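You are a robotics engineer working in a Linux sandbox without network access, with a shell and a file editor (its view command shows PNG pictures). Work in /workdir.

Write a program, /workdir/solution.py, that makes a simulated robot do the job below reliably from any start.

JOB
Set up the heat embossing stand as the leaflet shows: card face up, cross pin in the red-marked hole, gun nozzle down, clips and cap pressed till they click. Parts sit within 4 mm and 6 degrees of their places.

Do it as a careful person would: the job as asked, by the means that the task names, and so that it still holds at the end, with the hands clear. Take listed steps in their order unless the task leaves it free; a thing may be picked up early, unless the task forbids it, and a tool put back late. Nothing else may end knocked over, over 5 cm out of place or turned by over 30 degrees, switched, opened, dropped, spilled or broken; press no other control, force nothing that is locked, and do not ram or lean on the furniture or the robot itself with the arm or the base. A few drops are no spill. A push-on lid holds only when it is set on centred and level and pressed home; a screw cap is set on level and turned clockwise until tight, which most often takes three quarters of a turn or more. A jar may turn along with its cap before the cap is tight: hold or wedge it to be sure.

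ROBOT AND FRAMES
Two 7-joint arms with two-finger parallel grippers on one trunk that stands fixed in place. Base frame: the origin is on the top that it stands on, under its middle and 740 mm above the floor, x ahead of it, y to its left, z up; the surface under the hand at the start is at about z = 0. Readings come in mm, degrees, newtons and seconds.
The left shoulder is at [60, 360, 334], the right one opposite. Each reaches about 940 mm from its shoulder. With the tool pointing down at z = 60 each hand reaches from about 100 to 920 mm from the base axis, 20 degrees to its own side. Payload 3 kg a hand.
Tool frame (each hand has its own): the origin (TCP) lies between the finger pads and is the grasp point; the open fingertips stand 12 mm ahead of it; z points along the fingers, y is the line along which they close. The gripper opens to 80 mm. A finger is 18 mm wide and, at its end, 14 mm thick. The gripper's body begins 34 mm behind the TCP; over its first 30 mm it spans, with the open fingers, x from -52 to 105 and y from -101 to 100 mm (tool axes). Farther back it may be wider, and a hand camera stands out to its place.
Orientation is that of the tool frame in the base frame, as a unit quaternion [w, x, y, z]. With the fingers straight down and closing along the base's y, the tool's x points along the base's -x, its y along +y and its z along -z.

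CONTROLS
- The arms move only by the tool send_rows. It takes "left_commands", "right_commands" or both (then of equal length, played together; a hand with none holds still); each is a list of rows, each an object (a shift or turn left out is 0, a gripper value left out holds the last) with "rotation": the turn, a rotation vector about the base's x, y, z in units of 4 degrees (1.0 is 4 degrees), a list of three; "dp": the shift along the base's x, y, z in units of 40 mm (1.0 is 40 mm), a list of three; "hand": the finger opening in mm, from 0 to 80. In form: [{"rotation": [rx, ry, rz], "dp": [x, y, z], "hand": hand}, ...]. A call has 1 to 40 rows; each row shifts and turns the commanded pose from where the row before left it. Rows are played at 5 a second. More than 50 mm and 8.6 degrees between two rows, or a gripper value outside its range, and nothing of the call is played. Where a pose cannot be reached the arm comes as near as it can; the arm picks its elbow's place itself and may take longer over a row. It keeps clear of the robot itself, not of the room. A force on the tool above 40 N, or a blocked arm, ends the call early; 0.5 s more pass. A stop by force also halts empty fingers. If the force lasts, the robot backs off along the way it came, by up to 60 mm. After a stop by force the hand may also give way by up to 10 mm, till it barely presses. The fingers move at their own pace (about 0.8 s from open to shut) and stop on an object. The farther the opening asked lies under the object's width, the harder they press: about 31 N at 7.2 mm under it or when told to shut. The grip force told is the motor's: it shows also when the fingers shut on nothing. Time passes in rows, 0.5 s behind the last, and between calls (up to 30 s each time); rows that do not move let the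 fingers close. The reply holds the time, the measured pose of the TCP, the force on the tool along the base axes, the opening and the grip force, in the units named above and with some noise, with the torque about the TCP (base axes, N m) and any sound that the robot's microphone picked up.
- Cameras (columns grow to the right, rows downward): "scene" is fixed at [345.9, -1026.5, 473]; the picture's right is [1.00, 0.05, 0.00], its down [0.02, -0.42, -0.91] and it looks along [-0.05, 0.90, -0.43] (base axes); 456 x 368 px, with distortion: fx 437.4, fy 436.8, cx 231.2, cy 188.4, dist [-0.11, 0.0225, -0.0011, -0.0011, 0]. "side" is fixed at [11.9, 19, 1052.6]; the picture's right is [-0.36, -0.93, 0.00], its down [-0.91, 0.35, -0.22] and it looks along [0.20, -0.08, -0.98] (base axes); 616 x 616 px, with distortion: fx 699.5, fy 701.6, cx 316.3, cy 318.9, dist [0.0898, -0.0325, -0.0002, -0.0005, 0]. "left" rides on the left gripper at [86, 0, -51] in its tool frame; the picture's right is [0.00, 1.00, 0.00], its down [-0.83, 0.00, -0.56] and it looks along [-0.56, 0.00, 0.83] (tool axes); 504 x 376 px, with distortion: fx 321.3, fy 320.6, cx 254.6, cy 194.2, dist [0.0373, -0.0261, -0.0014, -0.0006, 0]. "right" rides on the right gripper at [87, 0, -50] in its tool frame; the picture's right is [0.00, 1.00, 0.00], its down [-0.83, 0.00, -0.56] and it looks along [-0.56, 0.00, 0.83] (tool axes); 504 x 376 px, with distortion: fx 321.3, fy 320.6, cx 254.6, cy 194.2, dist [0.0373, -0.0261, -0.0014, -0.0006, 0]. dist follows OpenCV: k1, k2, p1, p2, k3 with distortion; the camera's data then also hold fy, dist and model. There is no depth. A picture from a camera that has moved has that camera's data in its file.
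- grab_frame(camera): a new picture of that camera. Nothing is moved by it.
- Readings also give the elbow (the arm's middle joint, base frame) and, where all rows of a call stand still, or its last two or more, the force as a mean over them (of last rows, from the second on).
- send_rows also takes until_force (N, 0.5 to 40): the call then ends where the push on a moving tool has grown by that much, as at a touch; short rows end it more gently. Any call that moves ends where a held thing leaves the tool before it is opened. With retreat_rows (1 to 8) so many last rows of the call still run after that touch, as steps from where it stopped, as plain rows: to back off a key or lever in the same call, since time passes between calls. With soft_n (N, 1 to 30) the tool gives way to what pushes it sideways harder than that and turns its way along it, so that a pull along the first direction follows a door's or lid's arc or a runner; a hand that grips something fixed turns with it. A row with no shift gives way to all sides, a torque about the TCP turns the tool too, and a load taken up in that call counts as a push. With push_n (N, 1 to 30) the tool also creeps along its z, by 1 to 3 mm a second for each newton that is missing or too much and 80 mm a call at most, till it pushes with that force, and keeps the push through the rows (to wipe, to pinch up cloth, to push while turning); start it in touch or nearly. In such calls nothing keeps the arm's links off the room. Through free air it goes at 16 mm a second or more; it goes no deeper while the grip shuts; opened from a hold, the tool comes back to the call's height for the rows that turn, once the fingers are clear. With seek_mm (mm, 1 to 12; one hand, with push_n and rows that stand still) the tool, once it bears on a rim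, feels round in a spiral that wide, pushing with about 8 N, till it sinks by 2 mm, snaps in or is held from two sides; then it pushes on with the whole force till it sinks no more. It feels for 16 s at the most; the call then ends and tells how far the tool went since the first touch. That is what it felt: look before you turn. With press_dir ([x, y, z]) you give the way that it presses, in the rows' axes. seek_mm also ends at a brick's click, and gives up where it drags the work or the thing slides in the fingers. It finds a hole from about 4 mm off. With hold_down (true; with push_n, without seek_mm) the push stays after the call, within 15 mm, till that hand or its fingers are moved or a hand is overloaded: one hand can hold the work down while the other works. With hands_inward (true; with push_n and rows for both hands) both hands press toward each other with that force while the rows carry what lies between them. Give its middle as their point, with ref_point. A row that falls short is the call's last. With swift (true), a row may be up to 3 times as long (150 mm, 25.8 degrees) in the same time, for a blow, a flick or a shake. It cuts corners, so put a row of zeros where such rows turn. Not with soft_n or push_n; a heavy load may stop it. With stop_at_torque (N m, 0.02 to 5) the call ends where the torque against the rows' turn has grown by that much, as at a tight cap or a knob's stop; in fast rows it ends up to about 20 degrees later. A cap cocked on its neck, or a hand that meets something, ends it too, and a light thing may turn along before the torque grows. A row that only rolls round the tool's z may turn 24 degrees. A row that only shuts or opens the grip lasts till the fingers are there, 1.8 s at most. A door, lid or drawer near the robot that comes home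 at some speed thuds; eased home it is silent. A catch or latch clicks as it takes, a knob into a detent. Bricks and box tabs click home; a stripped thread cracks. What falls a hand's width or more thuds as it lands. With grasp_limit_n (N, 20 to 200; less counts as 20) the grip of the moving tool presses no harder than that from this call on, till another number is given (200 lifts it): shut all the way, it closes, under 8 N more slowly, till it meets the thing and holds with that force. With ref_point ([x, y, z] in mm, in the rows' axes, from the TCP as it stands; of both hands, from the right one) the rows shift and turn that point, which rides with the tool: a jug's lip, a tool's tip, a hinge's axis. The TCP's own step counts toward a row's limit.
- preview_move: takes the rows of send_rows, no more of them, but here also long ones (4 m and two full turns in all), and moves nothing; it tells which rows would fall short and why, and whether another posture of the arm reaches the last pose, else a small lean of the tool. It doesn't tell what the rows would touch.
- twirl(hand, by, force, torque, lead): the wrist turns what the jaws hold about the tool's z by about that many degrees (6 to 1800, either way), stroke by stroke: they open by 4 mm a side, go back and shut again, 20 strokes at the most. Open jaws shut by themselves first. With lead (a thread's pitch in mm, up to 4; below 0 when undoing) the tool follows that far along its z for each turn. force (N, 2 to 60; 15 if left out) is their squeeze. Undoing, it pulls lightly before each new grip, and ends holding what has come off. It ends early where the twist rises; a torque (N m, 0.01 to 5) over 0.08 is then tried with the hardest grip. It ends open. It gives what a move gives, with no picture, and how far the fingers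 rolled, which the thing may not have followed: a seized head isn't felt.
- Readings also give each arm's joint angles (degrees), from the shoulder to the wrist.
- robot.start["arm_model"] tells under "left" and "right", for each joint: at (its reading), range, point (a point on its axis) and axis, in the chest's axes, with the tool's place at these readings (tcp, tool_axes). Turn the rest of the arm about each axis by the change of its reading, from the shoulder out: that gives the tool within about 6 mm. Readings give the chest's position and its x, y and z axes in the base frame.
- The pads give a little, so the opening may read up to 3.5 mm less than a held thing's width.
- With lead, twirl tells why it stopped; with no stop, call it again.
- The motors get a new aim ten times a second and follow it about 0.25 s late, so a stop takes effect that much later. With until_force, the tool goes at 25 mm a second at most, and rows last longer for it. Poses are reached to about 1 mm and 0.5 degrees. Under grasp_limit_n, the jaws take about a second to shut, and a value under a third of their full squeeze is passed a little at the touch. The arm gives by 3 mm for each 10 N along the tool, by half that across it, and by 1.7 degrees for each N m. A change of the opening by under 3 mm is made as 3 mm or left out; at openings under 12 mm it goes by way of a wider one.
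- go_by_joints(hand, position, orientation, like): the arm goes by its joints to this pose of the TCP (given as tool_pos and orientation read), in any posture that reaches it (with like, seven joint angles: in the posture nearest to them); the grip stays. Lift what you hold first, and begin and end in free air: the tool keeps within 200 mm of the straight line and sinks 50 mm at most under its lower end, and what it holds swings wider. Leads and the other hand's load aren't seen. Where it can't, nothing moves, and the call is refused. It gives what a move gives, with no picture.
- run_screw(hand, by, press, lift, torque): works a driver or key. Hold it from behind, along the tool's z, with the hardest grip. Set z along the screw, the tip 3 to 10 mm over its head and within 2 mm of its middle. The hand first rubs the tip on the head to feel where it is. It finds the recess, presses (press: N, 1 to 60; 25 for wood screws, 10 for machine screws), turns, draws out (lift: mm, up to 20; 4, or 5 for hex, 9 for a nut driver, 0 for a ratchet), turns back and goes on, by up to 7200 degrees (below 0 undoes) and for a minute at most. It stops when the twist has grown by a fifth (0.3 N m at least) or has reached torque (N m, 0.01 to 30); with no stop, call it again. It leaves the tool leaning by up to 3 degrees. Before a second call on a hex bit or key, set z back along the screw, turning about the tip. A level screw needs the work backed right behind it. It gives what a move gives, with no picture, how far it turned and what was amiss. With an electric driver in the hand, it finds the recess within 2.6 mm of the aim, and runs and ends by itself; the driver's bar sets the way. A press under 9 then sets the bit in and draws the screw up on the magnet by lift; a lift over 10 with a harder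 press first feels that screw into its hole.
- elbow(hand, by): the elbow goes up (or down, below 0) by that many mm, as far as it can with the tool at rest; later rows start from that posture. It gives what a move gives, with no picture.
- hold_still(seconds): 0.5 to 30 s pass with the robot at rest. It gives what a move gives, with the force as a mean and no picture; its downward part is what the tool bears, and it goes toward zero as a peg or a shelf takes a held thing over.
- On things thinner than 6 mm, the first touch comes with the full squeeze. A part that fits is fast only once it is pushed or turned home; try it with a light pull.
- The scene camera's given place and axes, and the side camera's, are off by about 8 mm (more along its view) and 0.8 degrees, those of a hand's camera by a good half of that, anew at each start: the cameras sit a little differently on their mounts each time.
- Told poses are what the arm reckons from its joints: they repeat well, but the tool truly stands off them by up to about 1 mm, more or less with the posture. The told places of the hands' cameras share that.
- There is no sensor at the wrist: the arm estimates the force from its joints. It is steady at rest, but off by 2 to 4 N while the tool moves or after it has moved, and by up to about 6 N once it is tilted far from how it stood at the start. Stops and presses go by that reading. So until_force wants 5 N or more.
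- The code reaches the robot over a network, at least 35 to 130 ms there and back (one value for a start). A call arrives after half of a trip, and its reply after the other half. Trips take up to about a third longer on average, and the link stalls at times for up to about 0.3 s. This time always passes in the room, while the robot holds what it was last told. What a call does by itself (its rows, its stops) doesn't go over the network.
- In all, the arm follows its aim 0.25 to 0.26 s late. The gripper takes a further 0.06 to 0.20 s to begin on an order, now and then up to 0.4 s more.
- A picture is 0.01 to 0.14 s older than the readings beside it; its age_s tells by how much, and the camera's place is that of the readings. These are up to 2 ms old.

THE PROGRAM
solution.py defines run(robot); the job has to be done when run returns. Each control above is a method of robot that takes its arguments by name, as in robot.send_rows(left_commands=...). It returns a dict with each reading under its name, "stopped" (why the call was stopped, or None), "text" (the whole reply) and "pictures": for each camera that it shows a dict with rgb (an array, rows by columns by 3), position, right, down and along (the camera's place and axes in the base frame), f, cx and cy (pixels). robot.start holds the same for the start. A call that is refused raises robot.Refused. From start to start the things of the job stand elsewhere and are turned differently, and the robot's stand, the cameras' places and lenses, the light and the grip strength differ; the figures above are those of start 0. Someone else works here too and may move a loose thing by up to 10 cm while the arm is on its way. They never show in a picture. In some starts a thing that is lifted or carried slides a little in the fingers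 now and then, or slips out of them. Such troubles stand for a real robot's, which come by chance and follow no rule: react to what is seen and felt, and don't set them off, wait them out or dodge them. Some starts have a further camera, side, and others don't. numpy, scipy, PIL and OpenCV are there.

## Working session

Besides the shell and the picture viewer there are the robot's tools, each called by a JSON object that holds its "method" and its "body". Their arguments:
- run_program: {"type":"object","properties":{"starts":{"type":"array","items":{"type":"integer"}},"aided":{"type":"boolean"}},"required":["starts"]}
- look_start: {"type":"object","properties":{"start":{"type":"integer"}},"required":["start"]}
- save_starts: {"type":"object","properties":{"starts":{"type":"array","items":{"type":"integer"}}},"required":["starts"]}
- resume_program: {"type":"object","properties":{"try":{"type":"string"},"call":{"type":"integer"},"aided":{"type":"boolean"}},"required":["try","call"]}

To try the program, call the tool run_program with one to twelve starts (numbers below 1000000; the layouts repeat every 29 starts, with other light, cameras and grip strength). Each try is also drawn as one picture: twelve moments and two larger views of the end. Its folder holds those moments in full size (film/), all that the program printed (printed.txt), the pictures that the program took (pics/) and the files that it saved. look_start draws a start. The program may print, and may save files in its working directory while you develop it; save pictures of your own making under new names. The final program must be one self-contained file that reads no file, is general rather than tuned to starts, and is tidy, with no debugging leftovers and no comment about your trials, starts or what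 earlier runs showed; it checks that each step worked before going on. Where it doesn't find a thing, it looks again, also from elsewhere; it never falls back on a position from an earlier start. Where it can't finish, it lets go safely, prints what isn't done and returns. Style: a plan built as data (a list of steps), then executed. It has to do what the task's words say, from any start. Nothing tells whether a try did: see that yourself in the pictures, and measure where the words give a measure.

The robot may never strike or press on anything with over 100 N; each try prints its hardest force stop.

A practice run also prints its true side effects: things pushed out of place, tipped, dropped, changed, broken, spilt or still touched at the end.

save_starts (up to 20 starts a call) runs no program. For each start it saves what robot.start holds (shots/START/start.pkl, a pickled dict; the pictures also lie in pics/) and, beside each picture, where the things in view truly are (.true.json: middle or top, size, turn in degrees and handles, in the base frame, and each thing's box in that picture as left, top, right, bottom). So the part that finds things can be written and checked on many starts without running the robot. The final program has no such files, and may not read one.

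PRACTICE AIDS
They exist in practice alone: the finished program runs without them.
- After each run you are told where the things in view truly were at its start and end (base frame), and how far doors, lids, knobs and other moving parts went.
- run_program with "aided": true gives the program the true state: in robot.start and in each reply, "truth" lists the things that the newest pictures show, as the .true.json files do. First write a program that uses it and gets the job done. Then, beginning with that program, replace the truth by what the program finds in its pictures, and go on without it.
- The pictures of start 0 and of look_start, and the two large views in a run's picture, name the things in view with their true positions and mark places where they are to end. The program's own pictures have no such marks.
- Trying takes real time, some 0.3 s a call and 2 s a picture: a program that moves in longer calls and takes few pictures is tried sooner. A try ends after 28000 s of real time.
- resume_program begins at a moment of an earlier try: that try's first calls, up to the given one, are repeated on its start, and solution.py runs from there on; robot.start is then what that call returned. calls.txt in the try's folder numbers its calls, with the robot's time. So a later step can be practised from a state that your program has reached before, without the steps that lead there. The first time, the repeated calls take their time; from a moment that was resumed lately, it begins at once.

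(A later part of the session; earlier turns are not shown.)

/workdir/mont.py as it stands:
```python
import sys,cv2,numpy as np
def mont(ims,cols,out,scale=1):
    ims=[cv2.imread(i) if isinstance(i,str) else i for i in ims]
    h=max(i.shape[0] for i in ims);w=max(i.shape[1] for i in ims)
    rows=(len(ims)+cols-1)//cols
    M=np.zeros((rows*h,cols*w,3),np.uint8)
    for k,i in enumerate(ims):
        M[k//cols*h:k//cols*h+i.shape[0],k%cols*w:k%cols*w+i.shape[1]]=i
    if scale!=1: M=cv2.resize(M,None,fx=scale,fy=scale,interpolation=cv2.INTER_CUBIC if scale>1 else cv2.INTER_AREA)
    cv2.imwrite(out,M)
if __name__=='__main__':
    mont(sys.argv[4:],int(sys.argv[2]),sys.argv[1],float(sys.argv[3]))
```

```bash
cd /workdir && cat src/h_skills.py src/i_plan.py; cat res.py ed.py
```

```text
# ---------------------------------------------------------------- getting about and looking

OVERVIEW = {"left": [(400, 290, 20), (400, 60, 20), (240, 100, 34), (260, 300, 34)],
            "right": [(400, -400, 20), (400, -170, 20), (240, -70, 34), (260, -270, 34)]}


def go(scene, arm, pose, opening=None):
    """Bring a hand and its load to a pose by the first route that the arm can follow."""
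    load = (arm.load, arm.load.in_hand) if arm.load else ()
    for path in routes(scene, arm, arm.pose, pose, max(arm.gap, opening or 0), *load):
        if arm.reaches(path):
            return arm.follow(path, opening)
    raise Trouble(f"the {arm.name} hand has no free path")


def park(scene, arm):
    if not near(arm.pose, arm.parking, 30, 20):
        go(scene, arm, arm.parking)


def make_way(scene, arm):
    for other in scene.arms:
        if other is not arm:
            park(scene, other)


def travel(scene, arm, pose, opening=None):
    """Go to a pose with the other arm out of the way."""
    make_way(scene, arm)
    go(scene, arm, pose, opening)


def look_from(scene, arm, pose):
    travel(scene, arm, pose, 80)
    return arm.look()


def overview(scene):
    """Pictures of the whole worktop from above."""
    return [look_from(scene, arm, arm.aimed([x, y, 400], 0, tilt, 0))
            for arm in scene.arms for x, y, tilt in OVERVIEW[arm.name]]


def look_round(scene, point, length=260, count=2):
    """Pictures of a point from well different sides."""
    ways = list(itertools.product(range(0, 360, 30), (5, 20, 35)))
    tools = np.array([[arm.aimed(point, heading, tilt, length) for heading, tilt in ways] for arm in scene.arms])
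    costs = np.array([awkwardness(arm.side, poses) + 0.5 * near(arm.pose, arm.parking, 30, 20)
                      + np.where(room(poses, *hand_points(80), scene.obstacles()).min(1) > 18, 0, np.inf)
                      for arm, poses in zip(scene.arms, tools)])
    rays = (tools @ CAMERA)[..., :3, 2]
    views = []
    while len(views) < count and np.isfinite(costs.min()):
        index = np.unravel_index(np.argmin(costs), costs.shape)
        costs[index] = np.inf
        with suppress(Trouble):
            views.append(look_from(scene, scene.arms[index[0]], tools[index]))
            costs += 3 * np.exp(-np.square(angle(rays, rays[index]) / 25))
    return views


def survey(scene):
    """Calibrate the hand cameras and find everything."""
    views = overview(scene)
    for arm in scene.arms:
        find_fingers(finger_view([view for view in views if view.mount is arm.mount]))
    middle = likely_places(BASE, 0, np.arange(0, 360, 4), views, count=1)[0].middle
    for arm in scene.arms[::-1]:
        views += [look_from(scene, arm, arm.aimed(middle, heading * arm.side, tilt, 330))
                  for heading, tilt in ((-50, 10), (50, 20))]
    scene.find_stand(views)
    for part in scene.parts.values():
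        scene.find_at_start(part, views)
    for part in scene.parts.values():
        if not part.body:
            with suppress(Trouble):
                relocate(scene, part)
    return views


def inspect(scene):
    """Look the stand over from three sides; a part that is found to have left its place counts as loose again."""
    views = look_round(scene, scene.base.body.middle + 50 * Z, 340, 3)
    for part in [part for part in scene.parts.values() if part.place]:
        others, body, place = scene.others(part), part.body, part.place
        showing = [view for view in views if view.sees(body.points, None, others).mean() > 0.5]
        if showing and agreement(fit(body, showing, [2] * 6, others, 3), showing, others) < FOUND / 2:
            with suppress(Trouble):
                relocate(scene, part)
            if not part.body:
                part.body = body
            elif not place.holds(part):
                print(f"The {part.name} has left its place.")
                part.place = None


def relocate(scene, part):
    """Look for a part round the point where it was last, then everywhere."""
    part.lose()
    if part.last_seen is not None:
        spot = np.array([*part.last_seen[:2], 10])
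        scene.find(part, look_round(scene, spot, 340, 3), scene.floors,
                   (spot[:2] - 160, np.minimum(spot[:2] + 160, scene.region[1])))
    if not part.body:
        scene.find(part, overview(scene), scene.floors, scene.region)
    if not part.body:
        raise Trouble(f"the {part.name} was not found")


# ---------------------------------------------------------------- taking and placing

NUDGES = np.array([(0, 0), (0, 0), (0, 1), (0, -1), (1, 0), (-1, 0), (0, 2), (0, -2), (1, 1), (-1, -1), (1, -1), (-1, 1)])


def opening_for(part):
    return min(80, part.kind.width + 30)


def feasible(scene, part, leg):
    """Whether the arm can go through with a leg; the end that it cannot reach is shunned from now on."""
    arm, before = leg.arm, backed(leg.taking, STAND_OFF)
    hover = shift(-leg.place.travel * leg.place.direction) @ leg.leaving
    make_way(scene, arm)
    path = []
    for ways, end in ((routes(scene, arm, arm.pose, before, opening_for(part)), leg.taking),
                      (routes(scene, arm, leg.taking, hover, part.kind.width, part, inverse(leg.grip)), leg.leaving)):
        path = next(filter(arm.reaches, (path + way + line(way[-1], end) for way in ways)), None)
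        if not path:
            arm.shunned.append(end)
            return False
    return True


def approach(scene, part, place):
    """Plan a leg and look at the part from just before the grip, till plan and picture agree."""
    looked, doubted = None, []
    for _ in range(24):
        leg = best_leg(scene, part, place)
        arm, before = leg.arm, backed(leg.taking, STAND_OFF)
        if not feasible(scene, part, leg):
            continue
        if looked is arm and near(arm.pose, before, 12, 12):
            return leg
        travel(scene, arm, before, opening_for(part))
        looked, view = arm, arm.look()
        scene.refine(part, view)
        for other in scene.missing(view):
            if other not in doubted + [part]:
                print(f"The {other.name} seems to have been moved.")
                looked, doubted = None, doubted + [other]
                relocate(scene, other)
    raise Trouble(f"no arm reaches the {part.name} and its place")


def take(scene, part, leg):
    arm, kind = leg.arm, part.kind
    arm.follow(line(arm.pose, backed(leg.taking, STAND_OFF)) * 2, min(80, kind.width + PLAY_TO_TAKE))
    for rest, step in ((5, 5), (0, 2), (0, 2)):
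        if not near(arm.pose, leg.taking, 0.7, 0.7):
            touched = arm.feel(backed(leg.taking, rest), step)
    if touched and not near(arm.pose, leg.taking, 2, 2):
        arm.shunned.append(leg.taking)
        raise Trouble(f"the hand touched something on its way to the {part.name}")
    arm.shut(kind.squeeze)
    if not kind.width - 4 < arm.gap < kind.width + 2.5:
        raise Trouble(f"the fingers shut to {arm.gap:.0f} mm, which does not fit the {part.name}")
    held = inverse(arm.pose) @ leg.taking
    centred = shift(-held[1, 3] * Y) @ turn(swing(held[:3, 1], Y), held[:3, 3]) @ held
    arm.load, part.in_hand, part.views = part, centred @ inverse(leg.grip), []
    part.place, part.clicked = None, False


def feel_home(arm, home, place):
    """Go on toward the tool's pose at the place while there is headway; tell how far short it ends."""
    direction, before = place.direction, np.inf
    across = unit(np.cross(direction, [0.9, 0.1, 0.1]))
    for _ in range(10):
        left = (home[:3, 3] - arm.pose[:3, 3]) @ direction
        arm.feel(shift((left + place.beyond) * direction) @ arm.pose, force=7 if np.isinf(before) else 10)
        short = (home[:3, 3] - arm.pose[:3, 3]) @ direction
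        if short < place.slack or short > before - 1:
            break
        before = short
        arm.wiggle(np.c_[across, np.cross(direction, across), direction])
    return short


def put(scene, part, leg):
    """Bring the part to its place and feel it home, with small nudges while it is held up short."""
    arm, place, clicks = leg.arm, leg.place, leg.arm.clicks
    spin = inverse(place.goal) @ leg.leaving @ inverse(leg.grip)
    tip = np.ptp(part.kind.shape.bounds, axis=0) / 2 * place.way

    def tool_at(depth, nudge=(0, 0)):
        return shift(depth * place.direction) @ place.goal @ shift([*nudge, 0]) @ spin @ inverse(part.in_hand)

    def draw_back():
        depth = (arm.pose[:3, 3] - tool_at(0)[:3, 3]) @ place.direction
        arm.follow(line(arm.pose, shift(-(depth + place.travel) * place.direction) @ arm.pose, 8))

    scene.follow_load(arm)
    if place.on_way(part):
        draw_back()
    travel(scene, arm, tool_at(-place.travel))
    for nudge in NUDGES * place.stride:
        view = arm.look()
        scene.measure_load(arm, view)
        if place.host:
            scene.track(view)
        if not near(tool_at(0), leg.leaving, 40, 30):
            raise Trouble(f"the {part.name} has slid too far in the fingers")
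        arm.settle(tool_at(-place.travel, nudge), carry(part.in_hand, part.kind.shape.middle + tip))
        short = feel_home(arm, tool_at(0, nudge), place)
        if short < place.slack:
            break
        draw_back()
    else:
        raise Trouble(f"the {part.name} is held up {short:.0f} mm short of its place")
    if place.clicks and arm.clicks == clicks:
        arm.press(place.direction)
    part.clicked = arm.clicks > clicks
    let_go(scene, arm)


def let_go(scene, arm):
    """Open the fingers a little and draw them off."""
    if arm.load:
        scene.follow_load(arm)
    arm.open(arm.gap + PLAY_TO_LEAVE + 1)
    arm.follow(line(arm.pose, backed(arm.pose, STAND_OFF), 10))


def put_back(scene, part, leg):
    """Return a part to where it was taken from; failing that, lower it till it touches something."""
    arm = leg.arm
    try:
        put(scene, part, replace(leg, leaving=leg.taking, place=resting_place(leg.taking @ inverse(leg.grip))))
    except Trouble:
        if arm.load:
            arm.feel(shift(-arm.pose[2, 3] * Z) @ arm.pose)
        let_go(scene, arm)


def move(scene, part, place):
    """Carry a part one leg toward its place and look where it has come to rest."""
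    leg = approach(scene, part, place)
    try:
        take(scene, part, leg)
        put(scene, part, leg)
    except Trouble:
        if leg.arm.load:
            put_back(scene, part, leg)
        else:
            let_go(scene, leg.arm)
        raise
    check(scene, part, leg.place, leg.arm.look())


def check(scene, part, place, view):
    """Measure a part that has been set down; if it seems to be off its place, look from other sides too."""
    if not place.host:
        return scene.refine(part, view)
    scene.track(view)
    scene.confirm(part, view)
    if not place.holds(part):
        for view in look_round(scene, part.body.middle, 240):
            scene.refine(part, view)


def press_home(scene, part, place):
    """Press on top of a part with the shut fingers."""
    top = part.kind.shape.bounds[1][2] + FINGERTIP
    tools = np.array([part.body.pose @ shift(top * Z) @ turn(heading * Z) @ DOWN for heading in ROUND])
    costs = np.array([awkwardness(arm.side, tools) for arm in scene.arms]) + crowding(tools, 0, scene.obstacles(part))
    if np.isinf(costs.min()):
        raise Trouble(f"there is no room to press the {part.name}")
    index = np.unravel_index(np.argmin(costs), costs.shape)
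    arm, tool = scene.arms[index[0]], tools[index[1]]
    travel(scene, arm, backed(tool, STAND_OFF))
    arm.shut()
    arm.feel(backed(tool, -4), 3)
    clicks = arm.clicks
    for step in (1.0, 2.5, 4.0):
        if arm.clicks == clicks:
            arm.press(place.direction, step)
    part.clicked = arm.clicks > clicks
    arm.follow(line(arm.pose, backed(tool, STAND_OFF), 10), 50)
    check(scene, part, place, arm.look())
# ---------------------------------------------------------------- the job

TRIES = 8


@dataclass
class Step:
    text: str
    part: Part
    place: Place


def ring_colours(base, views):
    """The powder that belongs in each ring."""
    band = tube(37.5, 21.8, 21.8).outline(0, 4)[0]

    def share(ring, powder):
        points = carry(base.pose, band + [*ring, 0])
        return sum(paint_share(view, points, np.full(len(points), powder)) @ view.sees(points) for view in views)

    return max(itertools.permutations(POWDERS), key=lambda order: sum(map(share, RINGS, order)))


def make_plan(scene, views):
    """The steps of the leaflet, in its order."""
    parts, base = scene.parts, scene.base
    column, holder = parts["column"], parts["holder"]
    if not column.body:
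        raise Trouble("the column was not found")
    hole = max(HOLES, key=lambda height: red_band(column.body, column.views, height))
    return [
        Step("lay the tile in its seat", parts["tile"], Place(base, shift([*SEAT, PLATE]), 12)),
        Step("lay the card face up on the tile", parts["card"], Place(base, shift([*SEAT, PLATE + 8]), 12, slack=4.5)),
        *(Step(f"press the {name} on its stud", parts[name], Place(base, shift([*stud, 25]), 13, clicks=True, slack=5))
          for name, stud in zip(("first clip", "second clip"), STUDS)),
        *(Step(f"stand the {powder} pot in its ring", parts[powder + " pot"], Place(base, shift([*ring, PLATE]), 14))
          for powder, ring in zip(ring_colours(base.body, views), RINGS)),
        Step("stand the column in its socket", column, Place(base, shift([*SOCKET, PLATE]), 35)),
        Step("push the pin through the red-marked hole", parts["pin"],
             Place(column, shift([0, -33, hole]) @ turn(-90 * X), 62, (0, 0, 1), beyond=0, stride=2)),
        Step("lower the holder down the column onto the pin", holder, Place(column, shift([0, 0, hole + 2.5]), 72)),
        Step("press the cap on the column", parts["cap"], Place(column, shift([0, 0, 150]), 14, clicks=True, slack=5)),
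        Step("hang the gun nozzle down in the holder's ring", parts["gun"],
             Place(holder, shift([-HOLDER_REACH, 0, 15.8 - 44]), 50, slack=4, beyond=4, leeway=10))]


def perform(scene, step):
    """Work on a step till a picture shows the part in its place and, where it should, it has clicked."""
    part, place = step.part, step.place
    for _ in range(TRIES):
        try:
            if not part.body:
                relocate(scene, part)
            if not place.holds(part):
                move(scene, part, place)
            elif place.clicks and not part.clicked:
                press_home(scene, part, place)
            if place.holds(part) and (part.clicked or not place.clicks):
                part.place = place
        except Trouble as trouble:
            print(f"Trying again, as {trouble}.")
        if part.place:
            if part.kind.play:
                scene.take_up_play(part, part.views)
            return
    raise Trouble(f"the {part.name} could not be brought to its place")


def execute(scene, plan):
    """Do the steps in their order, look the result over, and redo what has come undone."""
    for _ in range(3):
        for step in plan:
            if not step.part.place:
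                perform(scene, step)
        inspect(scene)
        if all(step.part.place for step in plan):
            return
    raise Trouble("parts keep leaving their places")


def run(robot):
    scene, plan = Scene(robot), []
    try:
        plan = make_plan(scene, survey(scene))
        execute(scene, plan)
        print("The stand is set up.")
    except Trouble as trouble:
        print(f"Stopping, as {trouble}.")
        print("Not done:", "; ".join(step.text for step in plan if not step.part.place) or "everything")
    for arm in scene.arms:
        try:
            park(scene, arm)
        except Trouble as trouble:
            print(f"Not parked, as {trouble}.")
import sys,glob,re
"res.py run: short report"
for d in sorted(glob.glob(f'runs/{sys.argv[1]}_start*'),key=lambda d:int(d.split('start')[1])):
    try: L=open(d+'/log.txt').read().split('\n')
    except Exception: print(d,'no log'); continue
    print('==',d, 'legs',sum('shut' in l and 'PRINT' not in l for l in L),'wiggles',sum('wiggle' in l for l in L),'previews short',sum('preview_move' in l for l in L), 'stage',sum('STAGE' in l for l in L), L[-2])
    last=None; n=0
    for l in L:
        if re.search('PRINT|EXC|STOPPED|out of reach',l):
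            k=l.split('] ',1)[-1]
            if k!=last and n<int(sys.argv[2] if len(sys.argv)>2 else 9): print('  ',l[:170]); n+=1
            last=k
def sub(f,a,b,n=1):
    f='/workdir/src/'+[x for x in __import__('os').listdir('/workdir/src') if x.startswith(f)][0]
    s=open(f).read(); assert a in s,(f,a); assert n!=1 or s.count(a)==1,('many',f,a); open(f,'w').write(s.replace(a,b))
```

```bash
cd /workdir && free -m && df -h . | tail -1 && du -sh runs && grep -n "paints\b" src/*.py *.py | grep -v solution | head -20; cat t7.py; cat dev.py; cat t1.py
```

```text
               total        used        free      shared  buff/cache   available
Mem:            3984         328        3635          13         243        3655
Swap:              0           0           0
/dev/vda        252G  2.3G   79G   3% /
588M	runs
src/c_vision.py:97:    def paints(self):
src/c_vision.py:185:def paint_share(view, points, paints):
src/c_vision.py:188:    return sum((lookup(view.paints[paint], pixels)[0] * (paints == paint) for paint in set(paints)), 0 * pixels[0, :, 0])
src/c_vision.py:192:    """How well the views bear out the body's edges and its paints, from 0 to 1."""
src/c_vision.py:195:    skin, paints = body.points, body.shape.skin[1]
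src/c_vision.py:203:            seen = view.sees(skin, body, others) & (paints != "")
src/c_vision.py:205:                shares[seen] += paint_share(view, skin[seen], paints[seen])
src/c_vision.py:207:    worst = min((shares[paints == paint].sum() + 1.5) / (shown[paints == paint].sum() + 5) for paint in set(paints))
src/d_finding.py:22:def seen_from_above(views, region, height, paints):
src/d_finding.py:26:    maps, total = {paint: 0 for paint in paints}, 1e-3
src/d_finding.py:33:            for paint in paints:
src/d_finding.py:34:                maps[paint] = maps[paint] + weight * lookup(view.paints[paint], pixels)
main.py:514:    def paints(self):
main.py:602:def paint_share(view, points, paints):
main.py:605:    return sum((lookup(view.paints[paint], pixels)[0] * (paints == paint) for paint in set(paints)), 0 * pixels[0, :, 0])
main.py:609:    """How well the views bear out the body's edges and its paints, from 0 to 1."""
main.py:612:    skin, paints = body.points, body.shape.skin[1]
main.py:620:            seen = view.sees(skin, body, others) & (paints != "")
main.py:622:                shares[seen] += paint_share(view, skin[seen], paints[seen])
main.py:624:    worst = min((shares[paints == paint].sum() + 1.5) / (shown[paints == paint].sum() + 5) for paint in set(paints))
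from dev import *
"offline planner timing from a run's record"
class Rob:
    def __init__(s,n): s.start=pickle.load(open(f'shots/{n}/start.pkl','rb'))
def scene_of(run,n):
    rec,view=records(run); r=[r for r in rec if r['n']<=n][-1]; sc=Scene(Rob(int(run.split('start')[1])%29))
    for k,b in r['bodies'].items(): (sc.base if k=='base' else sc.parts[k]).body=b
    b=sc.base.body.pose; sc.board=Body(BOARD,shift([b[0,3]-45,b[1,3],0])); sc.fixtures+=[sc.board]; sc.walls+=[Body(LEAFLET,shift([b[0,3]+148,b[1,3]-45,0])@turn(-61*Y))]; sc.base_height=b[2,3]
    for a in sc.arms: a.pose=a.parking
    return sc
def tl(p): return f"{p[:3,3].round()} tilt {angle(p[:3,2],-Z):.0f} cam {np.degrees(np.arctan2(p[1,0],p[0,0])):.0f}"
if __name__=='__main__':
  sc=scene_of('018_start1',62); print(len(hand_points(30)[0]))
  main.ring_colours=lambda *a:POWDERS
  for st in make_plan(sc,[]):
    if st.part.name=='pin': st.place.pose[2,3]=87
    if st.part.name=='holder': st.place.pose[2,3]=89.5
    t=time.time()
    try: l=best_leg(sc,st.part,st.place); print(st.part.name,l.arm.name,tl(l.taking),'->',tl(l.leaving),l.place is not st.place,f'{time.time()-t:.1f}s')
    except Trouble as e: print(e,f'{time.time()-t:.1f}s')
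    st.part.body=Body(st.part.kind.shape,st.place.goal)
import sys,glob,json,pickle,os,time,types
import numpy as np, cv2
from mont import mont
def source(): return ''.join(open(f).read() for f in sorted(glob.glob('/workdir/src/*.py')))
open('/workdir/main.py','w').write(source())
from main import *
import main
CAMT=frame(np.array([[0,1,0],[-0.826,0,-0.564],[-0.564,0,0.826]]).T,[86.5,0,-50.5])
def loadpic(f):
    j=json.load(open(f[:-4]+'.json')); j['rgb']=cv2.imread(f)[:,:,::-1].copy(); return j
def survey(run):
    s=int(run.split('start')[1]); st=pickle.load(open(f'shots/{s}/start.pkl','rb')); out={}
    for h in SIDES:
        q=st[h+'_orientation']; tool=frame(Rotation.from_quat(q[1:]+q[:1]).as_matrix(),st[h+'_tool_pos']); m=Mount()
        out[h]=[]
        for f in sorted(glob.glob(f'runs/{run}/pics/*_{h}.png'),key=lambda f:int(os.path.basename(f).split('_')[0]))[1:]:
            j=loadpic(f); out[h].append(View(j,st[h+'_finger_gap'],m))
    f=glob.glob(f'runs/{run}/**/truth.json',recursive=True)
    if f: return out,json.load(open(f[0]))
    T={}
    for f in glob.glob(f'shots/{s%29 if s>39 else s}/pics/*.true.json'):
        j=json.load(open(f)); j=j if isinstance(j,list) else [v for v in j.values() if isinstance(v,list)][0]
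        for t in j:
            if 'centre' in t: T[t['name'],tuple(t['centre'])]=t
    return {h:out[h][:6] for h in out},list(T.values())
def draw(view,bodies,others=(),size=450,extra=None,pad=15):
    P=[view.edges(b,others)[0] for b in bodies]+([extra] if extra is not None else []); P=np.vstack(P)
    if len(P)<3: return None
    uv=view.project(P)[0]; H,W=view.image.shape[:2]
    lo=np.maximum(uv.min(0)-pad,0).astype(int); hi=np.minimum(uv.max(0)+pad,[W,H]).astype(int); S=size/max(hi-lo)
    im=(255*(view.image[lo[1]:hi[1],lo[0]:hi[0],::-1]/255.)**.7).astype(np.uint8); im=cv2.resize(im,None,fx=S,fy=S,interpolation=cv2.INTER_CUBIC)
    for q in uv: cv2.circle(im,tuple(((q-lo+.5)*S*4-2).astype(int)),4,(0,255,0),-1,cv2.LINE_AA,2)
    return im
np.set_printoptions(precision=2,suppress=True,linewidth=200)
def calibrated(run):
    V,T=survey(run); b=[x for x in T if x['name']=='stand base'][0]['centre']
    for h in V: find_fingers(finger_view(V[h]))
    allv=V['left']+V['right']; return V,allv,T,calibrate(Body(BASE,shift([b[0],b[1],9])),allv)
def dims(make,par,cases,reach=(3,2,2),spread=(3,3,3,.01,.01,3)):
    "make(par)->Shape; cases: list of (pose,views,others). fits par"
    from scipy.optimize import least_squares
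    par=dict(par); keys=list(par); cases=[list(c) for c in cases]
    for pix in reach:
        sh=make(par); A=[];B=[]; res=[]
        alt=[make({**par,k:par[k]+1e-3}) for k in keys]
        for a in alt: a.step=sh.step
        H=np.eye(len(keys))*1e-2; gsum=np.zeros(len(keys))
        for c in cases:
            body=fit(Body(sh,c[0]),c[1],spread,c[2],pix); c[0]=body.pose; rows=[];O=[];W=[]
            for v in c[1]:
                e=carry(inverse(body.pose),v.eye); P0,T0,out=sh.contour(e); P=carry(body.pose,P0); ok=v.sees(P,body,c[2])
                if ok.sum()<2: continue
                alts=[a.contour(e)[0] for a in alt]
                if any(len(x)!=len(P0) for x in alts): continue
                uv,n,g=v.trace(P[ok],T0[ok]@body.pose[:3,:3].T); o,cl=v.search(uv,n,pix)
                J=np.array([dot((x-P0)[ok]@body.pose[:3,:3].T,g)/1e-3 for x in alts]).T
                rows.append(np.c_[J,levers(P[ok],g,body.middle)]);O.append(o);W.append(cl/(1+(o/.5)**2))
            if not rows: continue
            R=np.vstack(rows);O=np.concatenate(O);W=np.concatenate(W); n=len(keys); res.append(O[W>.1])
            M=R.T*W@R+np.diag([0]*n+list(4/np.array(spread)**2)); g=R.T*W@O; K=M[:n,n:]@np.linalg.inv(M[n:,n:])
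            H+=M[:n,:n]-K@M[n:,:n]; gsum+=g[:n]-K@g[n:]
        st=np.linalg.solve(H,gsum)*1.3; par={k:par[k]+d for k,d in zip(keys,st)}
    sd=np.sqrt(np.diag(np.linalg.inv(H)))*.5
    print('med %.2f'%np.median(abs(np.concatenate(res))),' '.join(f'{k}={par[k]:.2f}±{s:.2f}' for k,s in zip(keys,sd)))
    return par,cases

def shape_of(n): return BASE if n=='base' else KINDS['clip' if 'clip' in n else n].shape
def records(run):
    R=pickle.load(open(glob.glob(f'runs/{run}/**/rec.pkl',recursive=True)[0],'rb'))
    files=sorted([f for f in glob.glob(f'runs/{run}/pics/*.png') if not os.path.basename(f).startswith('000_')],key=lambda f:int(os.path.basename(f).split('_')[0]))
    def view(i): d=R['views'][i]; return View(loadpic(files[i]),d['gap'],Mount(d['mount']))
    for r in R['rec']: r['bodies']={k:Body(shape_of(k),p) for k,p in r['poses'].items()}
    return R['rec'],view
from dev import *
def run(name,show):
    V,T=survey(name); A=V['left']+V['right']; t0=time.time()
    for h in V: find_fingers(finger_view(V[h]))
    board=likely_places(BOARD,0,np.arange(-10,11,2.),A,count=1)[0]; board.pose[2,3]=0
    base,sc=search(BASE,[0],A,[board],[]); base=calibrate(base,A)
    board=fit(board,A,(8,8,.01,.01,.01,2),[base]); F=[board,base]; O=[base]
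    lf=likely_places(LEAFLET_FOOT,0,np.arange(-10,11,1.),A,count=1)[0]
    tl=[x for x in T if 'leaflet' in x['name']][0]
    reg=(WORKTOP[0],np.array([lf.middle[0]+10,WORKTOP[1][1]]))
    line=f"{name} lf{(lf.middle-tl['centre'])[:2].round()} {turn_between(np.eye(4),lf.pose)[2]-tl['yaw']-90:.0f} bd{(board.middle-base.middle)[:2].round()}"
    for k,sh,le in (('base',None,0),('gun',GUN,[90]),('holder',HOLDER,[0]),('card',CARD,[0]),('tile',TILE,[0]),('square',Shape(COLUMN.prisms+BLOCK.prisms),[0]),('pin',PIN,[90]),('clip',CLIP,[0]),('clip',CLIP,[0]),*[(p,POTS[p],[0,88]) for p in POWDERS],('cap',CAP,[0])):
        if sh: b,sc=search(sh,le,A,F[:1],O,reg if k!='square' else (board.points.min(0)[:2]+10,board.points.max(0)[:2]-25)); O.append(b)
        else: b=base
        if k=='square': b=Body(COLUMN,b.pose)
        t=min([x for x in T if k in x['name'] and 'yaw' in x and 'reel' not in x['name']],key=lambda x:distance(b.middle,x['centre']))
        e=b.middle-t['centre']; da=angle(b.pose[:3,2],Z)-t['tilt']; bad=np.abs(e).max()>2.2 or abs(da)>3.5
        line+=f" {k[:4]}{sc*100:.0f}"+(f"!{e.round()}{da:.0f}/{t['tilt']}" if bad else '')
        if bad:
            vs=sorted([v for v in A if v.sees(b.middle[None])[0]],key=lambda v:distance(v.eye,b.middle)); show+=[x for x in [draw(v,[b],size=300) for v in vs[:1]] if x is not None]
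    print(line,f'{time.time()-t0:.0f}s',flush=True)
show=[]
for s in sys.argv[2:]: run(f'009_start{s}' if '_' not in s else s,show)
if show: mont(show[:24],6,f'v/{sys.argv[1]}.png')
```

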